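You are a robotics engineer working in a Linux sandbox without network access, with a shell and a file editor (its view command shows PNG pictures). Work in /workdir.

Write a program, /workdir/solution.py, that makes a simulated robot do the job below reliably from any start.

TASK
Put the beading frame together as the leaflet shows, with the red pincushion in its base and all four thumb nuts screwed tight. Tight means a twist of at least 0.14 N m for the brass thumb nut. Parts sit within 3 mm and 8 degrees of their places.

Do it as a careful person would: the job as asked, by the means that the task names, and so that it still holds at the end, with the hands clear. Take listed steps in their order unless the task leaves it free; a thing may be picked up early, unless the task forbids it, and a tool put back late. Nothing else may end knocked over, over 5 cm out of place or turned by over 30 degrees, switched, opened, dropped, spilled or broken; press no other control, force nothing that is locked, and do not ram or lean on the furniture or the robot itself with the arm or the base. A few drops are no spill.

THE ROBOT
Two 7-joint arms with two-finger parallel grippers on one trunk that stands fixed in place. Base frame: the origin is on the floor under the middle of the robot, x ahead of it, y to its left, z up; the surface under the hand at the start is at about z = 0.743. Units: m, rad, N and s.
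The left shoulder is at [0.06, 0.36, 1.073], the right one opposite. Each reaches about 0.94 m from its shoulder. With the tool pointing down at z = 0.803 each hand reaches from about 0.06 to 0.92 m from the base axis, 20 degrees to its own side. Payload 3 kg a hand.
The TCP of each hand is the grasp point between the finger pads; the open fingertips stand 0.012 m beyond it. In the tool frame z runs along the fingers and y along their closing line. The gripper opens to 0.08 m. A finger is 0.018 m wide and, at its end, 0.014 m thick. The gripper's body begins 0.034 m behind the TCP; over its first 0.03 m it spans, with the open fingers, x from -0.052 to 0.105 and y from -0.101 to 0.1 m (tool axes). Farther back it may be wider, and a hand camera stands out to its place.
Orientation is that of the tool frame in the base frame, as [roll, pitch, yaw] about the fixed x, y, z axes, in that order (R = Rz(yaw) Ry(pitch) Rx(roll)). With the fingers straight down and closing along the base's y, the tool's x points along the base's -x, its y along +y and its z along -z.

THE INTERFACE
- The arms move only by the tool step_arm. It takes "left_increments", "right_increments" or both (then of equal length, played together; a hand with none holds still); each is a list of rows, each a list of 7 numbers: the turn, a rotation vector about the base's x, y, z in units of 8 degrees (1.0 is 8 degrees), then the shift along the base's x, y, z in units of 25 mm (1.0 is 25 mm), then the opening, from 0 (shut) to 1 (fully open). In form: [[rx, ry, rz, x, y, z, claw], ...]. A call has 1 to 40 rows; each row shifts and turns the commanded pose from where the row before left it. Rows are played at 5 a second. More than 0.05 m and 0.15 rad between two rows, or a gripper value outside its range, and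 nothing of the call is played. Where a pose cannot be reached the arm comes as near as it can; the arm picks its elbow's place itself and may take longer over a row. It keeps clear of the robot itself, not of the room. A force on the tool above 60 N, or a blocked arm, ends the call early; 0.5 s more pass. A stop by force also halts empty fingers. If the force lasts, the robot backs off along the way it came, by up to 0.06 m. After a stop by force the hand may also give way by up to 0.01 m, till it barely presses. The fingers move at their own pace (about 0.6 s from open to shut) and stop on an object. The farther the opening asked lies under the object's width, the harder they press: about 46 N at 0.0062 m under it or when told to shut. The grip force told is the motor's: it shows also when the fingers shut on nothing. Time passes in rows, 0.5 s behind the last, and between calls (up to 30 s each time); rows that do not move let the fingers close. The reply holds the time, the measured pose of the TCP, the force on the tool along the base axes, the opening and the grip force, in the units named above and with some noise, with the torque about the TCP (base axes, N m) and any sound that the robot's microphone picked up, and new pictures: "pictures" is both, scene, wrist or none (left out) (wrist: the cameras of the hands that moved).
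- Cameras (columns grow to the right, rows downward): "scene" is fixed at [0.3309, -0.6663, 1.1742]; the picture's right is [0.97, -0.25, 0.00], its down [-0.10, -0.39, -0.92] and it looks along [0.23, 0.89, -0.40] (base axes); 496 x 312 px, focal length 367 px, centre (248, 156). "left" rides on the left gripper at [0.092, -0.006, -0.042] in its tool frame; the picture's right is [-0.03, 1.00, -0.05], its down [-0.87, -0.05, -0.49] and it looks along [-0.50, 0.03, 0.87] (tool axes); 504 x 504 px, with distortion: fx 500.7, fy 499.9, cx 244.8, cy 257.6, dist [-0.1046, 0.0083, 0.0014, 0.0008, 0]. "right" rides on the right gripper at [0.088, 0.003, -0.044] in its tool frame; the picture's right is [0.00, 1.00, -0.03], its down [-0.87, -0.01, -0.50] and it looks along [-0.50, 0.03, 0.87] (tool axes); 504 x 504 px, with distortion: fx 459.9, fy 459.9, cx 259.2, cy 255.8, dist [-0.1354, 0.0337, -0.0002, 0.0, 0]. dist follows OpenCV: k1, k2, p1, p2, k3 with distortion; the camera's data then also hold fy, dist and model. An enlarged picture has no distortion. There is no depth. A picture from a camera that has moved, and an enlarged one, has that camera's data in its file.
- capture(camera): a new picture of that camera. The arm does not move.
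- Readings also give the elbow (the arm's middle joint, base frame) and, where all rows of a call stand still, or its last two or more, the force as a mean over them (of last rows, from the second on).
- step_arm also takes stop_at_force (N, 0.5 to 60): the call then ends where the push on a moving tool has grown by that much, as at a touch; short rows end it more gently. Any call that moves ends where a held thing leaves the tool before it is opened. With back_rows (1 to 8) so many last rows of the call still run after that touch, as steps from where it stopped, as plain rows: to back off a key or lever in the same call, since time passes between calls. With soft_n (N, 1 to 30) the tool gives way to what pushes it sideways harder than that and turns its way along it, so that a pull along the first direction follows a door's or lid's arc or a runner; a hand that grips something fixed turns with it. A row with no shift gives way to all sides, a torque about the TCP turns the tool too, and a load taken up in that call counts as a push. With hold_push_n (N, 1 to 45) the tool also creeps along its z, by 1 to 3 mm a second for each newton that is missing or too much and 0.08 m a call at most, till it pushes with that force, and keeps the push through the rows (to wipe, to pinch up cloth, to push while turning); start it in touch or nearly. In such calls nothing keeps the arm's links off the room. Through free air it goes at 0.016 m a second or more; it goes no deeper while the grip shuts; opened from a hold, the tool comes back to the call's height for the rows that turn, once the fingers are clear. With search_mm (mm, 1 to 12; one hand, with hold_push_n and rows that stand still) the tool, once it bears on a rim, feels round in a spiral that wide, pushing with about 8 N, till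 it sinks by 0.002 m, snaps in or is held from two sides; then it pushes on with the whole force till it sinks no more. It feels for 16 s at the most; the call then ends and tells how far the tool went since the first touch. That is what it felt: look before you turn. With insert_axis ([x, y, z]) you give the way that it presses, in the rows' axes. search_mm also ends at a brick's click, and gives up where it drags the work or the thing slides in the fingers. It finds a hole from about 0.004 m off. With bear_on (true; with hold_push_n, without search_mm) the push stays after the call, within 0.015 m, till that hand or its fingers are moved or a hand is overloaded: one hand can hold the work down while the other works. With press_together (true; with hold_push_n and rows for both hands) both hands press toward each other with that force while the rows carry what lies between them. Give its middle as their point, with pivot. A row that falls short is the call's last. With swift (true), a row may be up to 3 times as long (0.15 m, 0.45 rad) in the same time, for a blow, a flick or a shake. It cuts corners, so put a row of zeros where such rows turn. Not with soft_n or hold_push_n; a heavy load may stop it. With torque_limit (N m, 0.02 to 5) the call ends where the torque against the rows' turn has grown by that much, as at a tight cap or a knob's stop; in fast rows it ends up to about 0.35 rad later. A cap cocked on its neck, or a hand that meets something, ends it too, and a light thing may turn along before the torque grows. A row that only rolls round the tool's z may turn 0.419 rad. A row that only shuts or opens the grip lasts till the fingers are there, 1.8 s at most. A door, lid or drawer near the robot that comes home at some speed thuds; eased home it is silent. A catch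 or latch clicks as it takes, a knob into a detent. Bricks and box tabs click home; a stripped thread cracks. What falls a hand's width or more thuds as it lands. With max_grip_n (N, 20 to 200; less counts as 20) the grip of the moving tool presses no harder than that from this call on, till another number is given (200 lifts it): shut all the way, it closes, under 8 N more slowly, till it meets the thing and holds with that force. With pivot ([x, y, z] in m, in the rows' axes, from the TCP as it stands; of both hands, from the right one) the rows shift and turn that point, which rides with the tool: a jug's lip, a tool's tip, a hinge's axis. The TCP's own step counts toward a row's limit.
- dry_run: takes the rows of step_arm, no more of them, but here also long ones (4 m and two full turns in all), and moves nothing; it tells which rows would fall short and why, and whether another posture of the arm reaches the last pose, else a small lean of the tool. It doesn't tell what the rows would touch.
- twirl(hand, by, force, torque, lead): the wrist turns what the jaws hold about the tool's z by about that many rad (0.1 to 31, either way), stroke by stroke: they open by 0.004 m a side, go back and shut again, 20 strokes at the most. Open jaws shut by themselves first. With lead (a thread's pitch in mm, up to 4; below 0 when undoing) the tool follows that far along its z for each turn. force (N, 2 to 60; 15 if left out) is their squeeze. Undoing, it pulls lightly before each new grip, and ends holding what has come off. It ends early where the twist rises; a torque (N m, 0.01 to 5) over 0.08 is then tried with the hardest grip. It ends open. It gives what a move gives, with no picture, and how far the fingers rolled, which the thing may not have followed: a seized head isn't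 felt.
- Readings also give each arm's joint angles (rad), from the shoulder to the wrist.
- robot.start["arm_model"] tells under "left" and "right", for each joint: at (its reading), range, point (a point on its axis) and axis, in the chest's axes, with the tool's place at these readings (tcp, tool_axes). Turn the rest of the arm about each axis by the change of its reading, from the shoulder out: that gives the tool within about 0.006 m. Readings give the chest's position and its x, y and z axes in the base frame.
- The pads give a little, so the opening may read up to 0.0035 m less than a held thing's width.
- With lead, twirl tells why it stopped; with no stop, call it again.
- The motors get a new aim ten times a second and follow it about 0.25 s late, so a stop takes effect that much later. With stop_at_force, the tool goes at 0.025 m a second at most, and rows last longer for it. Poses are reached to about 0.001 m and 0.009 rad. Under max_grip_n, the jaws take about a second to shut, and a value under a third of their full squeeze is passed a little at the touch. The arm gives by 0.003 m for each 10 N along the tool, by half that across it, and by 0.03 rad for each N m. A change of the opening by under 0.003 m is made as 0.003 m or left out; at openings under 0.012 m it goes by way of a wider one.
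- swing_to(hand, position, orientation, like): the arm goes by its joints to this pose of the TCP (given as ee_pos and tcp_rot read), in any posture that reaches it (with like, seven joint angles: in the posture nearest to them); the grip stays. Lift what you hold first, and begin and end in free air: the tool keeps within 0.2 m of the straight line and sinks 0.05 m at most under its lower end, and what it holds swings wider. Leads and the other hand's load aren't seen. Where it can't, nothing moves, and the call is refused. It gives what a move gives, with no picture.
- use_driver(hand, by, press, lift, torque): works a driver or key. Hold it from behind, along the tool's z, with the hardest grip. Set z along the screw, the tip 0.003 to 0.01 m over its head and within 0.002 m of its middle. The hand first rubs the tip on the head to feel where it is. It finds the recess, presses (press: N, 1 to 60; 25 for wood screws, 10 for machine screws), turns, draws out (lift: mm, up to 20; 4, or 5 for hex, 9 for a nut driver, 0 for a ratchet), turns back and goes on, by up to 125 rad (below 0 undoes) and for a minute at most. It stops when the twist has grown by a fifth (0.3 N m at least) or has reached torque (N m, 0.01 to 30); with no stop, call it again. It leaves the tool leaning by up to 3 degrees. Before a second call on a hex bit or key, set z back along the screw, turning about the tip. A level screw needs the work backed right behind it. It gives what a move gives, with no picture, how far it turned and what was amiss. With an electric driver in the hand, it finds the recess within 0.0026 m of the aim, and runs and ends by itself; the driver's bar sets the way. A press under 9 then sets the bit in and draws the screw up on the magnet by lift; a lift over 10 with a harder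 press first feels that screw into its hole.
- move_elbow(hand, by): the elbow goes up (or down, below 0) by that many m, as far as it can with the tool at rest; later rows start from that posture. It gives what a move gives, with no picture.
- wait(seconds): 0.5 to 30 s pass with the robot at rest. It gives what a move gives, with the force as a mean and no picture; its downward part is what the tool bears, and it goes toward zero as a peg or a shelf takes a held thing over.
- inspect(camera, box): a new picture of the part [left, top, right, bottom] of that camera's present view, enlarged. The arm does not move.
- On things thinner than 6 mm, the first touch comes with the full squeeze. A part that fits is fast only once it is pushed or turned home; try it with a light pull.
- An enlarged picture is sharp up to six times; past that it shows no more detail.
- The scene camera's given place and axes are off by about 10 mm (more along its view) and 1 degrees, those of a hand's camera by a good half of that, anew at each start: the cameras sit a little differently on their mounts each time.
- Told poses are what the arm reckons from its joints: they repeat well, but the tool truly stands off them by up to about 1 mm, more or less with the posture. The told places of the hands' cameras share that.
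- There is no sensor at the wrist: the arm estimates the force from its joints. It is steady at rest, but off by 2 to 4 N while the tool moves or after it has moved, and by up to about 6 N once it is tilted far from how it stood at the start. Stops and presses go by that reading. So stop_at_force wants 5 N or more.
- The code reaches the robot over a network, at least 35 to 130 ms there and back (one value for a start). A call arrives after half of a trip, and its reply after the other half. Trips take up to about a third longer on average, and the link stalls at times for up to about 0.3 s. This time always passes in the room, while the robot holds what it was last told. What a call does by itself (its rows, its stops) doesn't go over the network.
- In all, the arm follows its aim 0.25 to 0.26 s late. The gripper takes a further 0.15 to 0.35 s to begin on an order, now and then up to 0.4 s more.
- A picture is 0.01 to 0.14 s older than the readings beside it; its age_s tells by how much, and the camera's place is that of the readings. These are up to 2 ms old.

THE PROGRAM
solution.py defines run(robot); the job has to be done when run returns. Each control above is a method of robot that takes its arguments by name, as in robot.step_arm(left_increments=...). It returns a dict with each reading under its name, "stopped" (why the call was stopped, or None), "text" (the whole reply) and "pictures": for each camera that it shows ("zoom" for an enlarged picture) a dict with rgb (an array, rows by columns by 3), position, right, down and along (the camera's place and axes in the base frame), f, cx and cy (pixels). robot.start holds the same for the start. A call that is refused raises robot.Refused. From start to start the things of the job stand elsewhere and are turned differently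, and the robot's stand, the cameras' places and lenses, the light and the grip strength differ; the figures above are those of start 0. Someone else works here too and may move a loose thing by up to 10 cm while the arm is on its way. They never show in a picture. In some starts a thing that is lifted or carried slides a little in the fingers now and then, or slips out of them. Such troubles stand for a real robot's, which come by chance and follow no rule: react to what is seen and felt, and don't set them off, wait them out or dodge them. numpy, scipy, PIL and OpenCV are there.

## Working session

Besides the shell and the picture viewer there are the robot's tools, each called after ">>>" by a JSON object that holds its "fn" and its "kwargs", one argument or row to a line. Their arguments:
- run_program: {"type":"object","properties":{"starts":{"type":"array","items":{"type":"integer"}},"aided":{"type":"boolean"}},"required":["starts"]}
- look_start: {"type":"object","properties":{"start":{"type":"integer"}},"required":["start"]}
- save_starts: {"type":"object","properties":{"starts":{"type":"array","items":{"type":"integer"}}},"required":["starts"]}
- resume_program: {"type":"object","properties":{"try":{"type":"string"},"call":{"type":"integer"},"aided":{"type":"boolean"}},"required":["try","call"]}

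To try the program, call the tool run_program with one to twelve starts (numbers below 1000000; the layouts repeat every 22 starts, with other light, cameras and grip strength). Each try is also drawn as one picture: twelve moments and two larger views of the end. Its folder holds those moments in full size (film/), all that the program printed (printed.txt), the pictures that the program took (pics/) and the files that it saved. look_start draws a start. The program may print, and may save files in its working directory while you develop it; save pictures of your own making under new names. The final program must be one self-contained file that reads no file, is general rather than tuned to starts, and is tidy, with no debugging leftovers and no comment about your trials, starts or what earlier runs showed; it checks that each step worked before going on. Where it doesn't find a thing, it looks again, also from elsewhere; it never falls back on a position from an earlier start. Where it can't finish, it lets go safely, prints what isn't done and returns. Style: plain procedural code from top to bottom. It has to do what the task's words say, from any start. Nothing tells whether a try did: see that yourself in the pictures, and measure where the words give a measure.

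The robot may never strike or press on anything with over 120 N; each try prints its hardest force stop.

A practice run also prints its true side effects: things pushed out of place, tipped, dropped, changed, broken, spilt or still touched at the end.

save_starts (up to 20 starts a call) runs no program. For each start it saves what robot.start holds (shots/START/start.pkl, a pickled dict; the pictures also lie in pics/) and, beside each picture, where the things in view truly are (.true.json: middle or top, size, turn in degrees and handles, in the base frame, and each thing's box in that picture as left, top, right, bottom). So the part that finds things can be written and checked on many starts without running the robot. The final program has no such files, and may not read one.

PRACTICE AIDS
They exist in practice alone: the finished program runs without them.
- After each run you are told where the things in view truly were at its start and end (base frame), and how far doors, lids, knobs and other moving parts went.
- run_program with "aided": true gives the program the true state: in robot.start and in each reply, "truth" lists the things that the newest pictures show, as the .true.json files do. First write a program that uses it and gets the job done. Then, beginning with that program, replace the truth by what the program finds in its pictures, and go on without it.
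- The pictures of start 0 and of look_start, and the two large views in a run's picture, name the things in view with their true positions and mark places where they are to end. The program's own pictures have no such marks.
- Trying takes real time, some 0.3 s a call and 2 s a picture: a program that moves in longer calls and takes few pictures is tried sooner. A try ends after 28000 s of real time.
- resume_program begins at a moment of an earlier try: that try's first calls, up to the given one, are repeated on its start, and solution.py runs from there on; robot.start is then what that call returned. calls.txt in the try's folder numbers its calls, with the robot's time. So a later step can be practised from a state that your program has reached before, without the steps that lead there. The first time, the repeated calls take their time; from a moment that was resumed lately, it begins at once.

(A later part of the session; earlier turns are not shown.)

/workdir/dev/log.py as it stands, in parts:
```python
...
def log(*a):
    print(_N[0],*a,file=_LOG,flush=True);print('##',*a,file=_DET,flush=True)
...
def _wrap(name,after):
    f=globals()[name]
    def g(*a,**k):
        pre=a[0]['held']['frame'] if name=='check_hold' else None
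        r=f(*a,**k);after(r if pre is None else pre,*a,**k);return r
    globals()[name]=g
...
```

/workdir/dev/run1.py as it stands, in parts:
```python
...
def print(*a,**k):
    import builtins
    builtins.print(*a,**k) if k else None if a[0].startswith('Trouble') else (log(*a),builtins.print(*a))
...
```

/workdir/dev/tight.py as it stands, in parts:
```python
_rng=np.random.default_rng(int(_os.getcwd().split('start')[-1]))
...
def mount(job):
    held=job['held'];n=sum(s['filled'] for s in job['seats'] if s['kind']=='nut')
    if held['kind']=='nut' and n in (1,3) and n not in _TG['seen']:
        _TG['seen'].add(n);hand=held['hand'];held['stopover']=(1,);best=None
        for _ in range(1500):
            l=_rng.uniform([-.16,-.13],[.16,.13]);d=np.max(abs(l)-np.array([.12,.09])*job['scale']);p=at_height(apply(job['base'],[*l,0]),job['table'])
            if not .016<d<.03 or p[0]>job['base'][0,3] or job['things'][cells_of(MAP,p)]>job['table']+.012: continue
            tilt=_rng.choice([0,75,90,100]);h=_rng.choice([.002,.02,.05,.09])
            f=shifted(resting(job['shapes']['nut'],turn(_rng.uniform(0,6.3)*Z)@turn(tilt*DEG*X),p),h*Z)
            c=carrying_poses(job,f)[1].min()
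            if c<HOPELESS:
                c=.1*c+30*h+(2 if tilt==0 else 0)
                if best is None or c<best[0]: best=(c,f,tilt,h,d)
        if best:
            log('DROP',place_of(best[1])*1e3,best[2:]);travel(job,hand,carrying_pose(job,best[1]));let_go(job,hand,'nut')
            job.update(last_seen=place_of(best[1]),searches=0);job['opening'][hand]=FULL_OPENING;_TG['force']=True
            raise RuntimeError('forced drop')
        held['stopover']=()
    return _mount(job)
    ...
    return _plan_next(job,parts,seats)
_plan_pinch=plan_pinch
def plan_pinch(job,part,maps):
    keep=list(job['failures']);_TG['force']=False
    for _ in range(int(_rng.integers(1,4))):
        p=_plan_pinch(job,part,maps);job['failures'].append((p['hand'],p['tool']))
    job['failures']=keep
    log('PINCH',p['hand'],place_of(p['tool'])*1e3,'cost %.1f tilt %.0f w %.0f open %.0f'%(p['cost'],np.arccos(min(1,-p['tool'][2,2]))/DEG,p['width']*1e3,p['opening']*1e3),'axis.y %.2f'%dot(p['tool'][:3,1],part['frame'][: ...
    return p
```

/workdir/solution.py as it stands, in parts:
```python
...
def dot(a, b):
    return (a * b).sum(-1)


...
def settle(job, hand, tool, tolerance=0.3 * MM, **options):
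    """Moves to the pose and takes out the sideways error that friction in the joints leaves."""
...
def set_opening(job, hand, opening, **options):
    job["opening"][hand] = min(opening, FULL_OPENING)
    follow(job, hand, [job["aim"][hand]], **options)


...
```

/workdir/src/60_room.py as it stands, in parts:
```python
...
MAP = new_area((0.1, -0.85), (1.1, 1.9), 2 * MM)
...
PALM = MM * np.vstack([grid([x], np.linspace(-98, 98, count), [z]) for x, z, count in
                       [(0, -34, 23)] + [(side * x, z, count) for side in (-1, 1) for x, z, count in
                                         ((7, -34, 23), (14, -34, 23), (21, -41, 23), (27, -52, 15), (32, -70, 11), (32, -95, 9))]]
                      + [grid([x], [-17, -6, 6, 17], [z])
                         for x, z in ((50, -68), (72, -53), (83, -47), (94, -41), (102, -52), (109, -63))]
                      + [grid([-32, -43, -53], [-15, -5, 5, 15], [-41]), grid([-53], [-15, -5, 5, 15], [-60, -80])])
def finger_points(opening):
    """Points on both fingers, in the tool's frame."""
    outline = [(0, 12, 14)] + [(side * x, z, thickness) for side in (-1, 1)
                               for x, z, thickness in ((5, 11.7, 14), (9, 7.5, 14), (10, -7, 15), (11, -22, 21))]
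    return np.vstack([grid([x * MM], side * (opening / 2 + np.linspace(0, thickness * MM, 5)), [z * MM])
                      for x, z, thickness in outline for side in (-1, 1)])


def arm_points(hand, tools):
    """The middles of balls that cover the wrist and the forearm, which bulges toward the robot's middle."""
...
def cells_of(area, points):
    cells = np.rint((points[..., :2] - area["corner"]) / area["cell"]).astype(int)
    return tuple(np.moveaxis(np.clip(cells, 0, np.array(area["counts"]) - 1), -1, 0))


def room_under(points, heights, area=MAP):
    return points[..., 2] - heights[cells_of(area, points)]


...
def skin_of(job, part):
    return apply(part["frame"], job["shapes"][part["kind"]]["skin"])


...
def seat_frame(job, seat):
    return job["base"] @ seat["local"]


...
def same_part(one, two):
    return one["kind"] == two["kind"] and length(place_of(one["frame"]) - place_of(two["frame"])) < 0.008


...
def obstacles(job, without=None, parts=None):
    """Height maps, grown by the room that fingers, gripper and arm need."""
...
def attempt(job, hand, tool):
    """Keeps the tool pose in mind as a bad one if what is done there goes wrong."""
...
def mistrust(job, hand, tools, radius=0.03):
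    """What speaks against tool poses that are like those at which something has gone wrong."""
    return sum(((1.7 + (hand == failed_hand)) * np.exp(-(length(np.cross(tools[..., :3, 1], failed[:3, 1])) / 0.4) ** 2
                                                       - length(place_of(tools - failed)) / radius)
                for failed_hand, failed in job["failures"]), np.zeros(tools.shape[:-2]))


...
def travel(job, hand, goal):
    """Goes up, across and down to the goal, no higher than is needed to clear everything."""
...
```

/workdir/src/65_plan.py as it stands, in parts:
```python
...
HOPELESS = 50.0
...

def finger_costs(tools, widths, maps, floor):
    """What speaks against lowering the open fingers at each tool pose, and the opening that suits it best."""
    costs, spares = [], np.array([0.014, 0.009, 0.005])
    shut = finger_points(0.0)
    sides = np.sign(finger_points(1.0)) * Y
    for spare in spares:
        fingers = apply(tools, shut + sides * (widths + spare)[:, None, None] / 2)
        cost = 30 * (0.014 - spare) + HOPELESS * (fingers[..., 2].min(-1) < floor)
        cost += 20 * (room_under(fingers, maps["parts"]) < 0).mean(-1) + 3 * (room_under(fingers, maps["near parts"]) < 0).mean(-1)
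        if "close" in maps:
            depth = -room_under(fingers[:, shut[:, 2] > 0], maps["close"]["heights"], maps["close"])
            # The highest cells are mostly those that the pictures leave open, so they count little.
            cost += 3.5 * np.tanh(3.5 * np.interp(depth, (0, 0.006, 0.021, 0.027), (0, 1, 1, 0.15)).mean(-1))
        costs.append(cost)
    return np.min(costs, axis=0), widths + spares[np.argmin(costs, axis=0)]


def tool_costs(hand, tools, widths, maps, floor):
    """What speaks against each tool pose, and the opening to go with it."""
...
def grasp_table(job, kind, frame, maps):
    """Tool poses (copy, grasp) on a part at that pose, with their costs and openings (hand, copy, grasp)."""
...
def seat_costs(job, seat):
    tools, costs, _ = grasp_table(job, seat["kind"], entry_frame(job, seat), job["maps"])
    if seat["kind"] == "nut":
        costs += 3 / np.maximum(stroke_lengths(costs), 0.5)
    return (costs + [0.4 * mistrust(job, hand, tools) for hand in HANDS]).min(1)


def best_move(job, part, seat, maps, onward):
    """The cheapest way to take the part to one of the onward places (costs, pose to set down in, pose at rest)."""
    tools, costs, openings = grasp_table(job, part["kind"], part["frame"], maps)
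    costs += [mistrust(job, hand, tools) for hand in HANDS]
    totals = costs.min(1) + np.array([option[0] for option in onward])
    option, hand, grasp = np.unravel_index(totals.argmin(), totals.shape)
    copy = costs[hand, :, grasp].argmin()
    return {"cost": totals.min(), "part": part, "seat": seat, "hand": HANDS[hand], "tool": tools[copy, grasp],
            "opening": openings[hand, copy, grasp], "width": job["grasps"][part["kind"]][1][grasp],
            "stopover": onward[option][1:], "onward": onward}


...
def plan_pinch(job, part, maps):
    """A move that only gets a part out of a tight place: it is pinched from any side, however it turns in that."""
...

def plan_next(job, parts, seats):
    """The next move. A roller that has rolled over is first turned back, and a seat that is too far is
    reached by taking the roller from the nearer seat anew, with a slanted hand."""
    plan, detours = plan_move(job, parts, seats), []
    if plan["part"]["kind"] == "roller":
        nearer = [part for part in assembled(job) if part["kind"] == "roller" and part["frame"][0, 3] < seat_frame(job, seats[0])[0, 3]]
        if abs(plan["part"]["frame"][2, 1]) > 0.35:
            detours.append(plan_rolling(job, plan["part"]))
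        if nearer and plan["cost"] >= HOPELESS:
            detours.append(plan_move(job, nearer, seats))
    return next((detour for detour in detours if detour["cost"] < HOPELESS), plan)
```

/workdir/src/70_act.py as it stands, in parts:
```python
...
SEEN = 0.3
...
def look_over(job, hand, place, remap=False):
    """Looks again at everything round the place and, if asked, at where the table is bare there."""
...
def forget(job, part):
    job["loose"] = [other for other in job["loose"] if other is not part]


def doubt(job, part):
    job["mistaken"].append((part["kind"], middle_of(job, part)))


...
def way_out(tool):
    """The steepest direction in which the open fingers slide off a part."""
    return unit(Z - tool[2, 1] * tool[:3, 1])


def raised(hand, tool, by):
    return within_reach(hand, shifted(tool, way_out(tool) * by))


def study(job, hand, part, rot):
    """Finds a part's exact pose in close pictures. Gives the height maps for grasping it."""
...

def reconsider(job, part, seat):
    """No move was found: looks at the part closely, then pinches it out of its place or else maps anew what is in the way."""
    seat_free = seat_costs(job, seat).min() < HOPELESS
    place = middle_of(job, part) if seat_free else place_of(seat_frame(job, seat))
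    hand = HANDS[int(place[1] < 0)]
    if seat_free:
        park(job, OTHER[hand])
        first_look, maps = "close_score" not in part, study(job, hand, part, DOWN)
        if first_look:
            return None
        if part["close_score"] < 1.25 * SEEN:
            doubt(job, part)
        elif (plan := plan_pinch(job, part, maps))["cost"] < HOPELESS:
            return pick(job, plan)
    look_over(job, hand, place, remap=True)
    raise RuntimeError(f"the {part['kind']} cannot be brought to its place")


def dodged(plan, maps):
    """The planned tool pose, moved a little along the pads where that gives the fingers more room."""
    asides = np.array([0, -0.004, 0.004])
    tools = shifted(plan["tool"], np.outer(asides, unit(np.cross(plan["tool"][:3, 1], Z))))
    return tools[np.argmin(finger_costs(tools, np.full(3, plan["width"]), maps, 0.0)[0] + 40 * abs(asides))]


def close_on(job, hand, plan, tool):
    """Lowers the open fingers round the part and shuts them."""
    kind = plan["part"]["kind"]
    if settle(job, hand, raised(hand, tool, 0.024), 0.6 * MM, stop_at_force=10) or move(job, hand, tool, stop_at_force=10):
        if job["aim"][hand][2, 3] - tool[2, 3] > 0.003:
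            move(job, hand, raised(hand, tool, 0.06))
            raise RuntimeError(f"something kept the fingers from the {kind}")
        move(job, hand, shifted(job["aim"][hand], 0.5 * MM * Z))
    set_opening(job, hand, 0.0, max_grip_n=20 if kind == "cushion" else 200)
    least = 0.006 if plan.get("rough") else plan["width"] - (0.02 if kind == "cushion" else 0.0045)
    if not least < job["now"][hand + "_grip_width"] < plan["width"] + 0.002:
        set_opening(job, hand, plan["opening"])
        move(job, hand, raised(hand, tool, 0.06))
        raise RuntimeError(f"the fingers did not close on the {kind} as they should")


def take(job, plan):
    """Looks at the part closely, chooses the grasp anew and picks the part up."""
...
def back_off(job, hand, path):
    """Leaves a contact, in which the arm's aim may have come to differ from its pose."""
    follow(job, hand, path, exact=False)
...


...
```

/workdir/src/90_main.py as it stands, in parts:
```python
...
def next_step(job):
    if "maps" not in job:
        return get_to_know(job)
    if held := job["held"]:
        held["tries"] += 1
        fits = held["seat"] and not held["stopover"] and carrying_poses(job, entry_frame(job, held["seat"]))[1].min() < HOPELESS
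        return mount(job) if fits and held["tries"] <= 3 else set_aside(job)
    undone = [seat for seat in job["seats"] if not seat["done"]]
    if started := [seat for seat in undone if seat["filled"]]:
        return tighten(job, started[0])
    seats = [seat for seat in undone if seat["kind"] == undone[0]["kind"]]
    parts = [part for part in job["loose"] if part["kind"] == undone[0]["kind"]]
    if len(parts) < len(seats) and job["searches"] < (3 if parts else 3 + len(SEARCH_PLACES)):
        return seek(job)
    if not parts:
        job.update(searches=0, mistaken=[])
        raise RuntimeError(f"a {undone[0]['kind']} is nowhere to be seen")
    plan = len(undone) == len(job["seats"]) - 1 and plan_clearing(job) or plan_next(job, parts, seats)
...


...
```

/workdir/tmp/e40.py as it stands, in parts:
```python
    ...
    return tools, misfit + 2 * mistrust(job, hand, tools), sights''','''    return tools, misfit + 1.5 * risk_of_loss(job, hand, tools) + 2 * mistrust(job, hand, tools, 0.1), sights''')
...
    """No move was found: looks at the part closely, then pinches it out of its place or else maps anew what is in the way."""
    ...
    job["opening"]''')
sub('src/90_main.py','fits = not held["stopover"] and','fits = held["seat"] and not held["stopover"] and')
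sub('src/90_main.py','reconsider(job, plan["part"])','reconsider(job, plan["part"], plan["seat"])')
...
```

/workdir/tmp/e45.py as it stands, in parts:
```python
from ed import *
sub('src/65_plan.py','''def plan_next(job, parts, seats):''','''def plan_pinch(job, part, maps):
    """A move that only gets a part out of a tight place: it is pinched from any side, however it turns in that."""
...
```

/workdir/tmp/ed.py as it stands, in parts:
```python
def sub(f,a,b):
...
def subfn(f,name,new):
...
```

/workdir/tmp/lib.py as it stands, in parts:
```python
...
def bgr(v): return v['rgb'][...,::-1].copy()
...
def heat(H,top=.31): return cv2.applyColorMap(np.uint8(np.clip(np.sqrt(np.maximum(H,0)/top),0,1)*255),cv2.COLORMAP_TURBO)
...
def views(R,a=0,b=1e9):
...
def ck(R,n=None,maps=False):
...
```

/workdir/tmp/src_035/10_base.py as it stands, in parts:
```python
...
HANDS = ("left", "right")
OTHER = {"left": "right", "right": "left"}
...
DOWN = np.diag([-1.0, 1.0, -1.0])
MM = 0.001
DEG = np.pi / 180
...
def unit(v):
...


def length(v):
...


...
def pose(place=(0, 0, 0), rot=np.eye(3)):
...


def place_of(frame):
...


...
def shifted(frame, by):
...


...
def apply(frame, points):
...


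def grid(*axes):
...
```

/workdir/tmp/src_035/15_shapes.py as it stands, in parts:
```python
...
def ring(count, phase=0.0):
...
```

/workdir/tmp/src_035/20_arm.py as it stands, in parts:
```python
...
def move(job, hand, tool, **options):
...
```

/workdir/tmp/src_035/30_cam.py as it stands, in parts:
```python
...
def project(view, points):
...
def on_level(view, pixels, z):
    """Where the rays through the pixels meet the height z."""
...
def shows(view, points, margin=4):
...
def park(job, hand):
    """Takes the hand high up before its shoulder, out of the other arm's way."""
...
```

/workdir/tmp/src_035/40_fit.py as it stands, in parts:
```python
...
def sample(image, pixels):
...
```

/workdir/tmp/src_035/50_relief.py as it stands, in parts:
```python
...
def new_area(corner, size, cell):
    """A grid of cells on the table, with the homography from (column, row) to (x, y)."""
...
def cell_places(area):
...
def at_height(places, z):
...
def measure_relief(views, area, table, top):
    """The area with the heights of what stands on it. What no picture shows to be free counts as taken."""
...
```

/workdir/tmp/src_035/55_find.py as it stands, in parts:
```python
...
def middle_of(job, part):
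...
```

View /workdir/tmp/a.png

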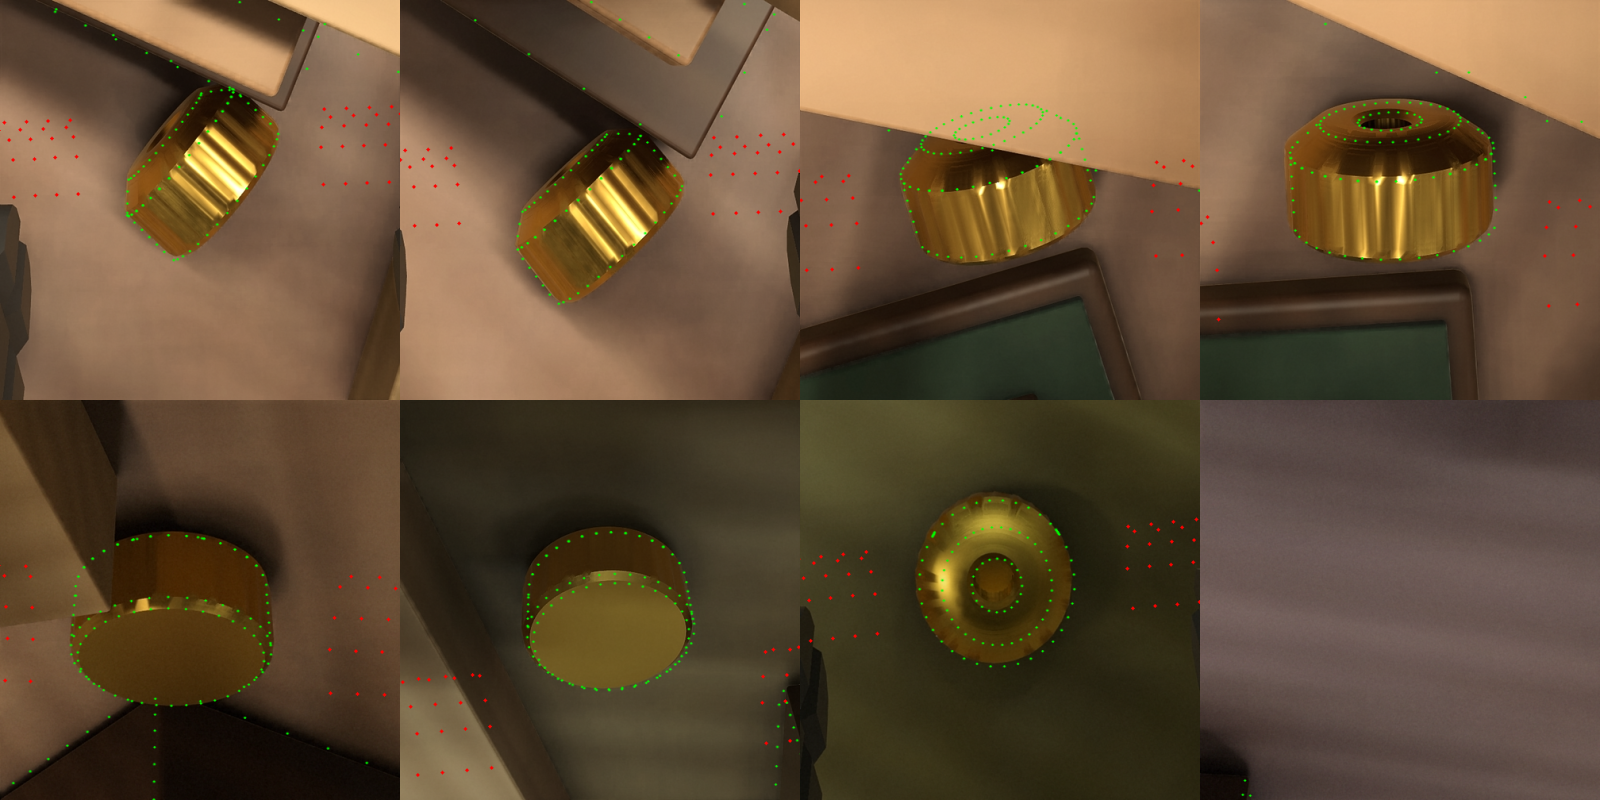

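```bash
cd /workdir/tmp && cat ../src/50_relief.py; awk '$1>=853 && $1<=862' ../runs/036_start226/detail.txt | cut -c1-130; grep -A3 "^875\|^889" ../runs/036_start226/log.txt | cut -c1-150 | head; cat > q29.py <<'EOF'
from lib import *
R='036_start234';V=views(R,830,859);v=V[max(V)];job=ck(R,859,True)
tool=shifted(v['tool'],way_out(v['tool'])*(.7615-v['tool'][2,3])/way_out(v['tool'])[2]);print(tool)
m=obstacles(job);A=arm_points('left',tool);print(room_under(A,m['arm']));print(A[:4])
print({k:t for k,t in (list(views(R,0,30).values())[0]['truth']).items() if 'glue' in k})
im=cv2.resize(heat(job['things']-job['table']),None,fx=4,fy=4,interpolation=0)
for P,col in((apply(tool,PALM),(255,255,255)),(A,(0,0,255))):
    for p in P: c=cells_of(MAP,p);cv2.circle(im,(4*int(c[1]),4*int(c[0])),2,col,-1)
c=cells_of(MAP,np.array([.51,.332,0]));print(job['things'][c[0]-15:c[0]+15,c[1]-15:c[1]+15].max());cv2.circle(im,(4*int(c[1]),4*int(c[0])),4,(0,0,0),-1)
a=im[4*c[0]-330:4*c[0]+174,4*c[1]-380:4*c[1]+124][::-1,::-1]
W=[w for w in views(R,0,60).values() if shows(w,np.array([.51,.332,.9]),10)]
cv2.imwrite('a.png',np.hstack([a]+[bgr(w) for w in W[:2]]))
EOF
python q29.py
```

```text
# ---------------------------------------------------------------- the heights of everything on the table

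def new_area(corner, size, cell):
    """A grid of cells on the table, with the homography from (column, row) to (x, y)."""
    return {"corner": np.asarray(corner), "cell": cell, "counts": tuple(int(round(side / cell)) for side in size),
            "mapping": np.array([[0, cell, corner[0]], [cell, 0, corner[1]], [0, 0, 1]])}


def cell_places(area):
    return np.moveaxis(np.indices(area["counts"]), 0, -1) * area["cell"] + area["corner"]


def warped(image, mapping, counts, how=cv2.INTER_LINEAR):
    return cv2.warpPerspective(image, mapping, counts[1::-1], flags=how | cv2.WARP_INVERSE_MAP)


def at_height(places, z):
    return np.concatenate([places[..., :2], np.broadcast_to(np.asarray(z)[..., None], places.shape[:-1] + (1,))], -1)


def level_mapping(view, z, shrink=1):
    """The homography from (x, y) at height z to the pixels of the shrunk picture."""
    centre = (view["centre"] + 0.5) / shrink - 0.5
    lens = np.array([[view["f"] / shrink, 0, centre[0]], [0, view["f"] / shrink, centre[1]], [0, 0, 1]])
    return lens @ rot_of(view["frame"]).T @ np.c_[X, Y, z * Z - place_of(view["frame"])]


def surface_heights(view, others, table, top):
    """Per pixel of the shrunk picture: the height at which the other pictures match it best, and whether they do."""
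    above = view["frame"][2, 3] - table
    nearness = np.r_[np.arange(0.36, 0.9, 0.03), np.arange(1, 1 / max(1 - top / above, 0.3), 8 / view["f"])]
    levels, costs = table + above - above / nearness, []
    for z in levels:
        back, misfits = inverse(level_mapping(view, z, 3)), []
        for other in others:
            seen = warped(other["small"], level_mapping(other, z, 3) @ back, view["small"].shape)
            change = seen - view["small"]
            broad = cv2.blur(change, (9, 9))
            misfit = abs(change - broad) + 0.5 * np.maximum(abs(broad) - np.float32([0.12, 0.06, 0.08, 0]), 0)
            misfit = np.minimum(cv2.transform(misfit, np.float32([[1, 1, 1, 0]])), 0.25)
            misfits.append(np.where(seen[..., 3] > 0.99, cv2.blur(misfit, (5, 5)), np.float32(0.09)))
        cost = np.sort(misfits, axis=0)[:3].mean(0)
        costs.append(0.6 * cost + 0.4 * cv2.blur(cost, (13, 13)) + 0.004 * (abs(z - table) > 1e-4))
    return np.float32(np.dstack([levels[np.argmin(costs, axis=0)], (np.min(costs, axis=0) < 0.085) * view["small"][..., 3]]))


def measure_relief(views, area, table, top):
    """The area with the heights of what stands on it. What no picture shows to be free counts as taken."""
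    for view in views:
        shrunk = cv2.resize(np.float32(view["rgb"]), None, fx=1 / 3, fy=1 / 3, interpolation=cv2.INTER_AREA)
        usable = cv2.erode(cv2.resize(view["open"], shrunk.shape[1::-1]), np.ones((9, 9)))
        view["small"] = np.dstack([cv2.GaussianBlur(np.log(shrunk + 20) @ MIX.T, (0, 0), 0.7), usable])
    even_out(views, at_height(cell_places(area)[::3, ::3], table))
    levels, step = np.linspace(top / 30, top, 30, retstep=True)
    free, taken = np.zeros((2, len(levels), *area["counts"]), np.float32)
    for view in views:
        others = sorted(views, key=lambda other: length(place_of(other["frame"]) - place_of(view["frame"])))[1:8]
        surface = surface_heights(view, others, table, top)
        for index, level in enumerate(levels):
            mapping = level_mapping(view, table + level, 3) @ area["mapping"]
            height, sure = cv2.split(warped(surface, mapping, area["counts"], cv2.INTER_NEAREST))
            over = (table + level - height) / step
            free[index] += sure * (over > 0.5)
            taken[index] += sure * (over <= 0.5) * np.where(over > -3, 1, 0.15)
    solid = (taken > free) & (taken >= 2)
    unseen = np.cumprod(free <= taken, axis=0) > 0
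    heights = ndimage.median_filter(((solid | unseen) * levels[:, None, None]).max(0), 3)
    return {**area, "heights": table + heights}


def even_out(views, places):
    """Takes the differences of exposure and colour cast out of the shrunk pictures."""
    pixels = [project(view, places) for view in views]
    shades_seen = [sample(view["small"], (where + 0.5) / 3 - 0.5)[..., :3] for view, where in zip(views, pixels)]
    inside = [in_picture(view, where) for view, where in zip(views, pixels)]
    rows, gaps = [np.ones(len(views))], [np.zeros(3)]
    for a, b in itertools.combinations(range(len(views)), 2):
        if (both := inside[a] & inside[b]).sum() > 200:
            rows.append(np.eye(len(views))[a] - np.eye(len(views))[b])
            gaps.append(np.median((shades_seen[a] - shades_seen[b])[both], axis=0))
    for view, cast in zip(views, np.linalg.lstsq(np.array(rows), np.array(gaps), rcond=None)[0]):
        view["small"][..., :3] -= cast


854 1230.5 swing l {'hand': 'left', 'position': [0.5076791515558451, 0.2102870475590271, 0.8485582026270432], 'orientation': [3.14
855 1232.2 step_ l {'left_increments': 6} [ 478.7  285.9 1024.7] F [0.3, -1.8, -1.0] T [0.24, -0.08, 0.08] w 0.0363 []
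856 1233.3 swing l {'hand': 'left', 'position': [0.4788395757779226, 0.2851435237795136, 1.0242791013135215], 'orientation': [3.14
857 1235.1 step_ l {'left_increments': 6} [ 450.1  360.6 1200.7] F [-1.6, -1.0, -0.4] T [0.22, -0.26, 0.17] w 0.0363 []
858 1237.8 step_ l {'left_increments': 10} [ 310.   380.4 1499.8] F [-2.2, 0.1, -0.6] T [-0.04, -0.37, 0.12] w 0.0363 []
859 1239.0 step_ r {'right_increments': 3} [ 396.3 -387.3 1501.1] F [-0.9, 1.5, -1.0] T [0.04, -0.2, -0.03] w 0.04 []
860 1244.7 step_ r {'right_increments': 26} [508.9 176.4 810. ] F [-1.4, 1.7, 0.4] T [-0.37, -0.24, 0.01] w 0.04 []
875 stock [663.3  56.6 759. ] 0.9929 [('n', 74), ('n', 68), ('n', 49)]
875 TROUBLE RuntimeError('the nut has moved')
875 TAKE nut right [ 784.8 -369.6  751. ] cost 0.7 tilt 15 open 40 
889   examine nut [-0.2  0.1  1.5] tilt 180 0.51
889 TAKE nut right [498.7 239.7 732.9] cost 50.3 tilt 180 open 50000 
889 TROUBLE RuntimeError('the nut lies otherwise than it seemed')
906   examine nut [ 1.6 -0.3 -3.6] tilt 0 0.66
906 TAKE nut right [ 786.5 -369.8  747.3] cost 1.5 tilt 15 open 40 
917   hold [ 0.1  0.1 -0.4] [-0.  0. -0.] 0.85 w 0.0245
[[-0.653 -0.388 -0.65   0.434]
 [-0.272  0.922 -0.277  0.183]
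 [ 0.707 -0.004 -0.707  0.761]
 [ 0.     0.     0.     1.   ]]
[0.071 0.099 0.045 0.048 0.424 0.18  0.191 0.258 0.311 0.351 0.392 0.457]
[[0.525 0.221 0.861]
 [0.551 0.232 0.889]
 [0.577 0.243 0.917]
 [0.597 0.252 0.938]]Traceback (most recent call last):
  File "/workdir/tmp/q29.py", line 5, in <module>
    print({k:t for k,t in (list(views(R,0,30).values())[0]['truth']).items() if 'glue' in k})
                          ^^^^^^^^^^^^^^^^^^^^^^^^^^^^^^^^^^^^^^^^^^^^^^^^
AttributeError: 'list' object has no attribute 'items'
```

View /workdir/tmp/a.png

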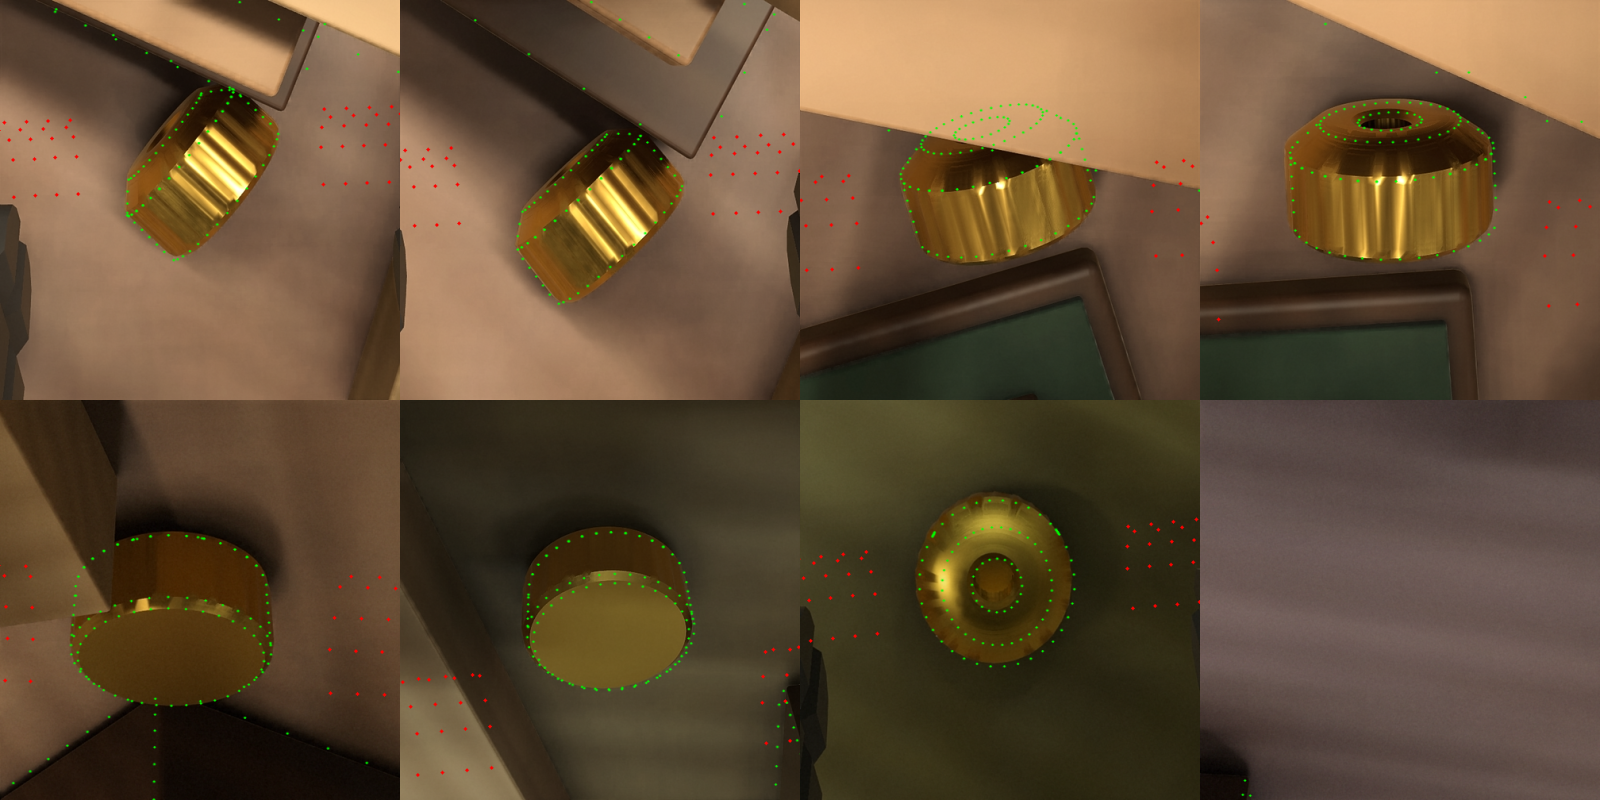

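```bash
cd /workdir/tmp && sed -i "/'glue' in k/d" q29.py && sed -i "s/^cv2.imwrite.*/cv2.imwrite('a.png',cv2.resize(np.hstack([a]+[bgr(w) for w in W[:1]]),None,fx=.85,fy=.85))/" q29.py && python q29.py | tail -1 && echo ok
```

```text
0.9135742
ok
```

View /workdir/tmp/a.png

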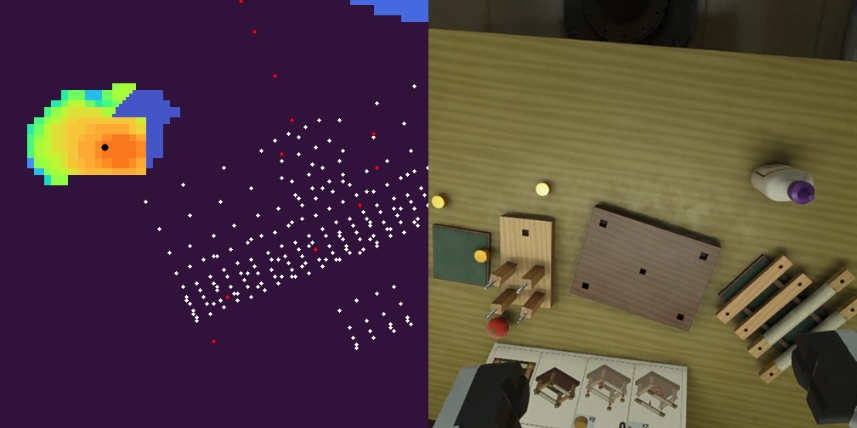

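```bash
cd /workdir && cat > tmp/e41.py <<'EOF'
import sys; sys.path.insert(0,'/workdir/tmp')
from ed import *
sub('src/65_plan.py','''def plan_next(job''','''def plan_rake(job, part, maps):
    """A stroke with shut fingers that draws a nut toward the open table, from behind it or else by pressing on its top."""
    levels, ways = skin_of(job, part)[:, 2], ring(24)
    top, close = at_height(middle_of(job, part), levels.max()), maps["close"]
    close = {**close, "heights": np.where(length(cell_places(close) - top[:2]) < 0.016, levels.min(), close["heights"])}
    lanes = at_height(top + np.array([ahead * ways + aside * np.cross(Z, ways)
                                      for ahead, aside in grid(np.linspace(0.012, 0.04, 8), (-0.01, 0, 0.01))]), levels.min() + 0.003)
    blocked = np.maximum(room_under(lanes, maps["parts"]) < 0, in_the_way(close, lanes)).mean(0)
    rots = Rotation.from_euler("ZY", grid(np.arange(0, 360, 15), np.arange(-48, 49, 12)) * DEG).as_matrix() @ DOWN
    tips = top + 0.01 * Z - np.multiply.outer((1, 0), 0.03 * ways + 0.008 * Z)
    starts = pose(tips - 0.002 * rots[:, None, None, :, 2], rots[:, None, None])
    tools = shifted(starts, np.multiply.outer([[(0, 0)], [(0.025, 0.018)], [(0.05, 0.036)]], ways))
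    costs = np.array([tool_costs(hand, tools, 0.0, {**maps, "close": close}, levels.min())[0].max(0) + mistrust(job, hand, tools[-1])
                      for hand in HANDS]) + [[0], [1]] + 10 * blocked - ways @ unit(unit(top - place_of(job["base"])) - X)
    hand, *best = np.unravel_index(costs.argmin(), costs.shape)
    return {"cost": costs.min(), "part": part, "hand": HANDS[hand], "tool": tools[(0, *best)], "end": tools[(-1, *best)]}


def plan_next(job''')
sub('src/65_plan.py','''            depth = -room_under(fingers[:, shut[:, 2] > 0], maps["close"]["heights"], maps["close"])
            # The highest cells are mostly those that the pictures leave open, so they count little.
            cost += 3.5 * np.tanh(3.5 * np.interp(depth, (0, 0.006, 0.021, 0.027), (0, 1, 1, 0.15)).mean(-1))
''','''            cost += 3.5 * np.tanh(3.5 * in_the_way(maps["close"], fingers[:, shut[:, 2] > 0]).mean(-1))
''')
sub('src/65_plan.py','''def finger_costs(''','''def in_the_way(relief, points):
    """From 0 to 1: how surely the points lie in something. The highest cells count little, as the pictures mostly leave them open."""
    return np.interp(-room_under(points, relief["heights"], relief), (0, 0.006, 0.021, 0.027), (0, 1, 1, 0.15))


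def finger_costs(''')
EOF
python tmp/e41.py; cd tmp; cat > q30.py <<'EOF'
from lib import *
from multiprocessing import Pool
cv2.setNumThreads(1)
def one(a):
    s,n,m=a;R=f'036_start{s}';V=list(views(R,n-20,n).values())[-3:];job=ck(R,m,True);job['failures']=[]
    c=on_level(V[-1],[252,252],job['table']+.01);part=min(job['loose'],key=lambda p:length(place_of(p['frame'])-c))
    job['maps']=obstacles(job);maps=obstacles(job,part);cl=maps['close']=measure_relief(V,new_area(middle_of(job,part)[:2]-.06,(.12,.12),1.5*MM),job['table'],.045)
    t0=time.time();p=plan_rake(job,part,maps);t=time.time()-t0;q=plan_pinch(job,part,maps);g=grasp_table(job,'nut',part['frame'],maps)[1].min()
    print(s,n,'rake %.1f %s len %.0f tilt %.0f'%(p['cost'],p['hand'],length(place_of(p['end']-p['tool']))*1e3,np.arccos(-p['tool'][2,2])/DEG),'pinch %.1f grasp %.1f'%(q['cost'],g),'%.1fs'%t,flush=True)
    H=np.maximum(cl['heights'],maps['parts'][cells_of(MAP,cell_places(cl))]);im=cv2.resize(heat(H-job['table'],.05),None,fx=4,fy=4,interpolation=0)
    def px(P): return tuple(int(v) for v in ((P[:2]-cl['corner'])/cl['cell']*4+2)[::-1])
    for P in apply(p['tool'],finger_points(0)[finger_points(0)[:,2]>0]): cv2.circle(im,px(P),2,(255,255,255),-1)
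    if q['cost']<50:
        for P in apply(q['tool'],finger_points(q['opening'])[finger_points(0)[:,2]>0]): cv2.circle(im,px(P),1,(255,0,255),-1)
    cv2.arrowedLine(im,px(place_of(p['tool'])),px(place_of(p['end'])),(255,255,255),2)
    v=V[-1];o=sample(bgr(v),project(v,at_height(cell_places(new_area(cl['corner'],(.12,.12),1.5*MM/4)),job['table']+.015)))
    return cv2.resize(np.vstack([im[::-1,::-1],np.uint8(o)[::-1,::-1]]),None,fx=.7,fy=.7,interpolation=cv2.INTER_AREA)
if __name__=='__main__':
    with Pool(2) as P: I=P.map(one,[(221,1130,1140),(221,1286,1295),(223,817,827),(229,785,799),(232,1226,1208),(229,1215,1204),(226,889,889)],1)
    cv2.imwrite('a.png',np.hstack(I))
EOF
python q30.py && echo ok
```

```text
221 1286 rake 1.9 left len 36 tilt 36 pinch 5.6 grasp 4.8 1.3s
221 1130 rake 1.1 left len 36 tilt 36 pinch 6.6 grasp 50.1 2.2s
223 817 rake 2.3 right len 36 tilt 24 pinch 4.4 grasp 2.1 2.1s
229 785 rake 3.2 right len 36 tilt 12 pinch 4.9 grasp 2.5 1.8s
232 1226 rake 6.1 right len 36 tilt 36 pinch 51.1 grasp 50.1 2.1s
229 1215 rake 3.9 left len 36 tilt 36 pinch 4.9 grasp 2.8 1.7s
226 889 rake -0.3 right len 50 tilt 12 pinch 2.0 grasp 0.1 1.7s
ok
```

View /workdir/tmp/a.png

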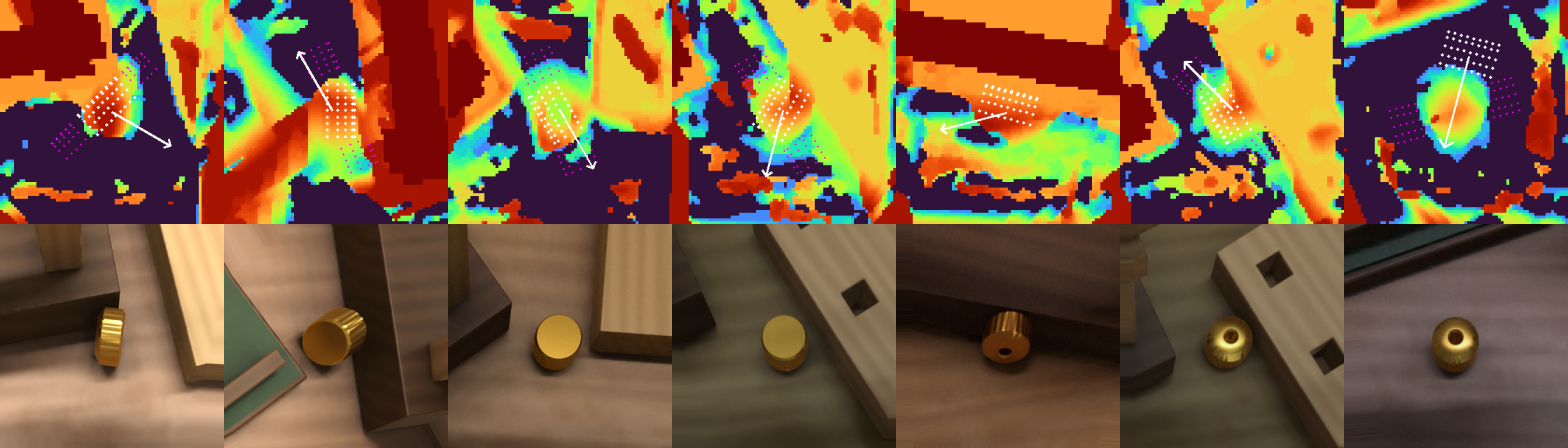

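```bash
cd /workdir && cat > tmp/e42.py <<'EOF'
import sys; sys.path.insert(0,'/workdir/tmp')
from ed import *
subfn('src/70_act.py','reconsider','''def reconsider(job, part, seat):
    """No move will do: looks at the part closely, then gets it out of its tight place or else maps anew what is in the way."""
    seat_free = not seat or seat_costs(job, seat).min() < HOPELESS
    place = middle_of(job, part) if seat_free else place_of(seat_frame(job, seat))
    hand = HANDS[int(place[1] < 0)]
    if seat_free:
        park(job, OTHER[hand])
        first_look, maps = "close_score" not in part, study(job, hand, part, DOWN)
        if first_look:
            return None
        ways = [(pick, plan_pinch(job, part, maps))] + ([(rake, plan_rake(job, part, maps))] if part["kind"] == "nut" else [])
        action, plan = min(ways, key=lambda way: way[1]["cost"])
        if part["close_score"] < 1.25 * SEEN:
            doubt(job, part)
        elif plan["cost"] < HOPELESS:
            return action(job, plan)
    look_over(job, hand, place, remap=True)
    raise RuntimeError(f"the {part['kind']} cannot be brought to its place")


def rake(job, plan):
    hand, start, end = plan["hand"], plan["tool"], plan["end"]
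    park(job, OTHER[hand])
    job["opening"][hand] = 0.0
    with attempt(job, hand, end):
        travel(job, hand, raised(hand, start, 0.03))
        touched = move(job, hand, shifted(start, -0.003 * Z), stop_at_force=6)
        move(job, hand, shifted(job["aim"][hand], -0.0015 * Z * touched), exact=False)
        move(job, hand, shifted(job["aim"][hand], place_of(end - start)), stop_at_force=15)
        back_off(job, hand, [raised(hand, job["aim"][hand], by) for by in (0.004, 0.02, 0.06)])
        look_over(job, hand, place_of(end))
        if any(same_part(plan["part"], part) for part in job["loose"]):
            raise RuntimeError("the nut did not follow the fingers")
''')
sub('src/65_plan.py','+ [[0], [1]] + 10','+ [[2.5], [3.5]] + 10')
sub('src/70_act.py','''        if job["aim"][hand][2, 3] - tool[2, 3] > 0.003:
''','''        tips = apply(job["aim"][hand], finger_points(0.0))[:, 2].min()
        if job["aim"][hand][2, 3] - tool[2, 3] > 0.003 and tips > min(middle_of(job, plan["part"])[2], tool[2, 3]) - 0.002 - 0.004 * (kind != "nut"):
''')
sub('src/90_main.py','''    return take(job, plan) if plan["cost"] < HOPELESS else reconsider(job, plan["part"], plan["seat"])''',
'''    misses = sum(length(place_of(tool) - middle_of(job, plan["part"])) < 0.018 for _, tool in job["failures"])
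    if plan["cost"] >= HOPELESS or plan["part"]["kind"] == "nut" and misses > 1:
        return reconsider(job, plan["part"], plan["seat"])
    return take(job, plan)''')
EOF
python tmp/e42.py; grep -n "def close_on" -A16 src/70_act.py
```

```text
159:def close_on(job, hand, plan, tool):
160-    """Lowers the open fingers round the part and shuts them."""
161-    kind = plan["part"]["kind"]
162-    if settle(job, hand, raised(hand, tool, 0.024), 0.6 * MM, stop_at_force=10) or move(job, hand, tool, stop_at_force=10):
163-        tips = apply(job["aim"][hand], finger_points(0.0))[:, 2].min()
164-        if job["aim"][hand][2, 3] - tool[2, 3] > 0.003 and tips > min(middle_of(job, plan["part"])[2], tool[2, 3]) - 0.002 - 0.004 * (kind != "nut"):
165-            move(job, hand, raised(hand, tool, 0.06))
166-            raise RuntimeError(f"something kept the fingers from the {kind}")
167-        move(job, hand, shifted(job["aim"][hand], 0.5 * MM * Z))
168-    set_opening(job, hand, 0.0, max_grip_n=20 if kind == "cushion" else 200)
169-    least = 0.006 if plan.get("rough") else plan["width"] - (0.02 if kind == "cushion" else 0.0045)
170-    if not least < job["now"][hand + "_grip_width"] < plan["width"] + 0.002:
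171-        set_opening(job, hand, plan["opening"])
172-        move(job, hand, raised(hand, tool, 0.06))
173-        raise RuntimeError(f"the fingers did not close on the {kind} as they should")
174-
175-
```

```bash
cd /workdir && cat > tmp/e43.py <<'EOF'
import sys; sys.path.insert(0,'/workdir/tmp')
from ed import *
subfn('src/70_act.py','close_on','''def close_on(job, plan):
    """Lowers the open fingers round the part and shuts them."""
    hand, tool, kind = plan["hand"], plan["tool"], plan["part"]["kind"]
    if settle(job, hand, raised(hand, tool, 0.024), 0.6 * MM, stop_at_force=10) or move(job, hand, tool, stop_at_force=10):
        if job["aim"][hand][2, 3] - tool[2, 3] > (0.005 if plan["rough"] else 0.003):
            move(job, hand, raised(hand, tool, 0.06))
            raise RuntimeError(f"something kept the fingers from the {kind}")
        move(job, hand, shifted(job["aim"][hand], 0.5 * MM * Z))
    set_opening(job, hand, 0.0, max_grip_n=20 if kind == "cushion" else 200)
    least = 0.006 if plan["rough"] else plan["width"] - (0.02 if kind == "cushion" else 0.0045)
    if not least < job["now"][hand + "_grip_width"] < plan["width"] + 0.002:
        set_opening(job, hand, plan["opening"])
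        move(job, hand, raised(hand, tool, 0.06))
        raise RuntimeError(f"the fingers did not close on the {kind} as they should")
''')
sub('src/70_act.py','''        close_on(job, hand, plan, tool)
    forget(job, part)
''','''        close_on(job, plan)
    job["failures"] = list(itertools.compress(job["failures"], ~failures_at(job, part)))
    forget(job, part)
''')
sub('src/70_act.py','''def doubt(job''','''def failures_at(job, part):
    """Which of the tool poses at which something has gone wrong lie at the part's middle."""
    return np.array([length(place_of(tool) - middle_of(job, part)) < 0.018 for _, tool in job["failures"]], bool)


def doubt(job''')
sub('src/65_plan.py','"stopover": onward[option][1:], "onward": onward}','"stopover": onward[option][1:], "onward": onward, "rough": False}')
sub('src/90_main.py','''    misses = sum(length(place_of(tool) - middle_of(job, plan["part"])) < 0.018 for _, tool in job["failures"])
''','')
sub('src/90_main.py','and misses > 1','and failures_at(job, plan["part"]).sum() > 1')
EOF
python tmp/e43.py; python - <<'EOF'
s=open('/workdir/dev/tight.py').read()
s=s[:s.index('_plan_pinch=plan_pinch')]+'''_plan_pinch=plan_pinch
def plan_pinch(job,part,maps):
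    p=_plan_pinch(job,part,maps);force=_TG['force'];_TG['force']=False
    log('PINCH',p['hand'],place_of(p['tool'])*1e3,'cost %.1f tilt %.0f w %.0f'%(p['cost'],np.arccos(min(1,-p['tool'][2,2]))/DEG,p['width']*1e3),'axis.y %.2f'%dot(p['tool'][:3,1],part['frame'][:3,2]),force)
    return {**p,'cost':p['cost']+20*force}
_wrap('plan_rake',lambda p,job,part,m:log('RAKE',p['hand'],middle_of(job,part)*1e3,place_of(p['end']-p['tool'])[:2]*1e3,'cost %.1f tilt %.0f'%(p['cost'],np.arccos(min(1,-p['tool'][2,2]))/DEG),'axis',part['frame'][:3,2]))
_wrap('rake',lambda r,job,p:log('RAKED',min([(middle_of(job,q)-middle_of(job,p['part']))*1e3 for q in job['loose']]+[np.full(3,999)],key=length)))
'''
s=s.replace('n in (1,3)','n in (1,2,3)').replace('.016<d<.03','.014<d<.035').replace('c=.1*c+30*h+(2 if tilt==0 else 0)','c=.1*c+20*h+3*_rng.random()')
open('/workdir/dev/tight.py','w').write(s)
EOF
sed -i 's/>=13/>=18/' dev/run1.py; ./build.sh dev/log.py dev/run1.py dev/tight.py && python -m pyflakes solution.py 2>/dev/null | grep -v redefinition | head
```

```text
(no output)
```

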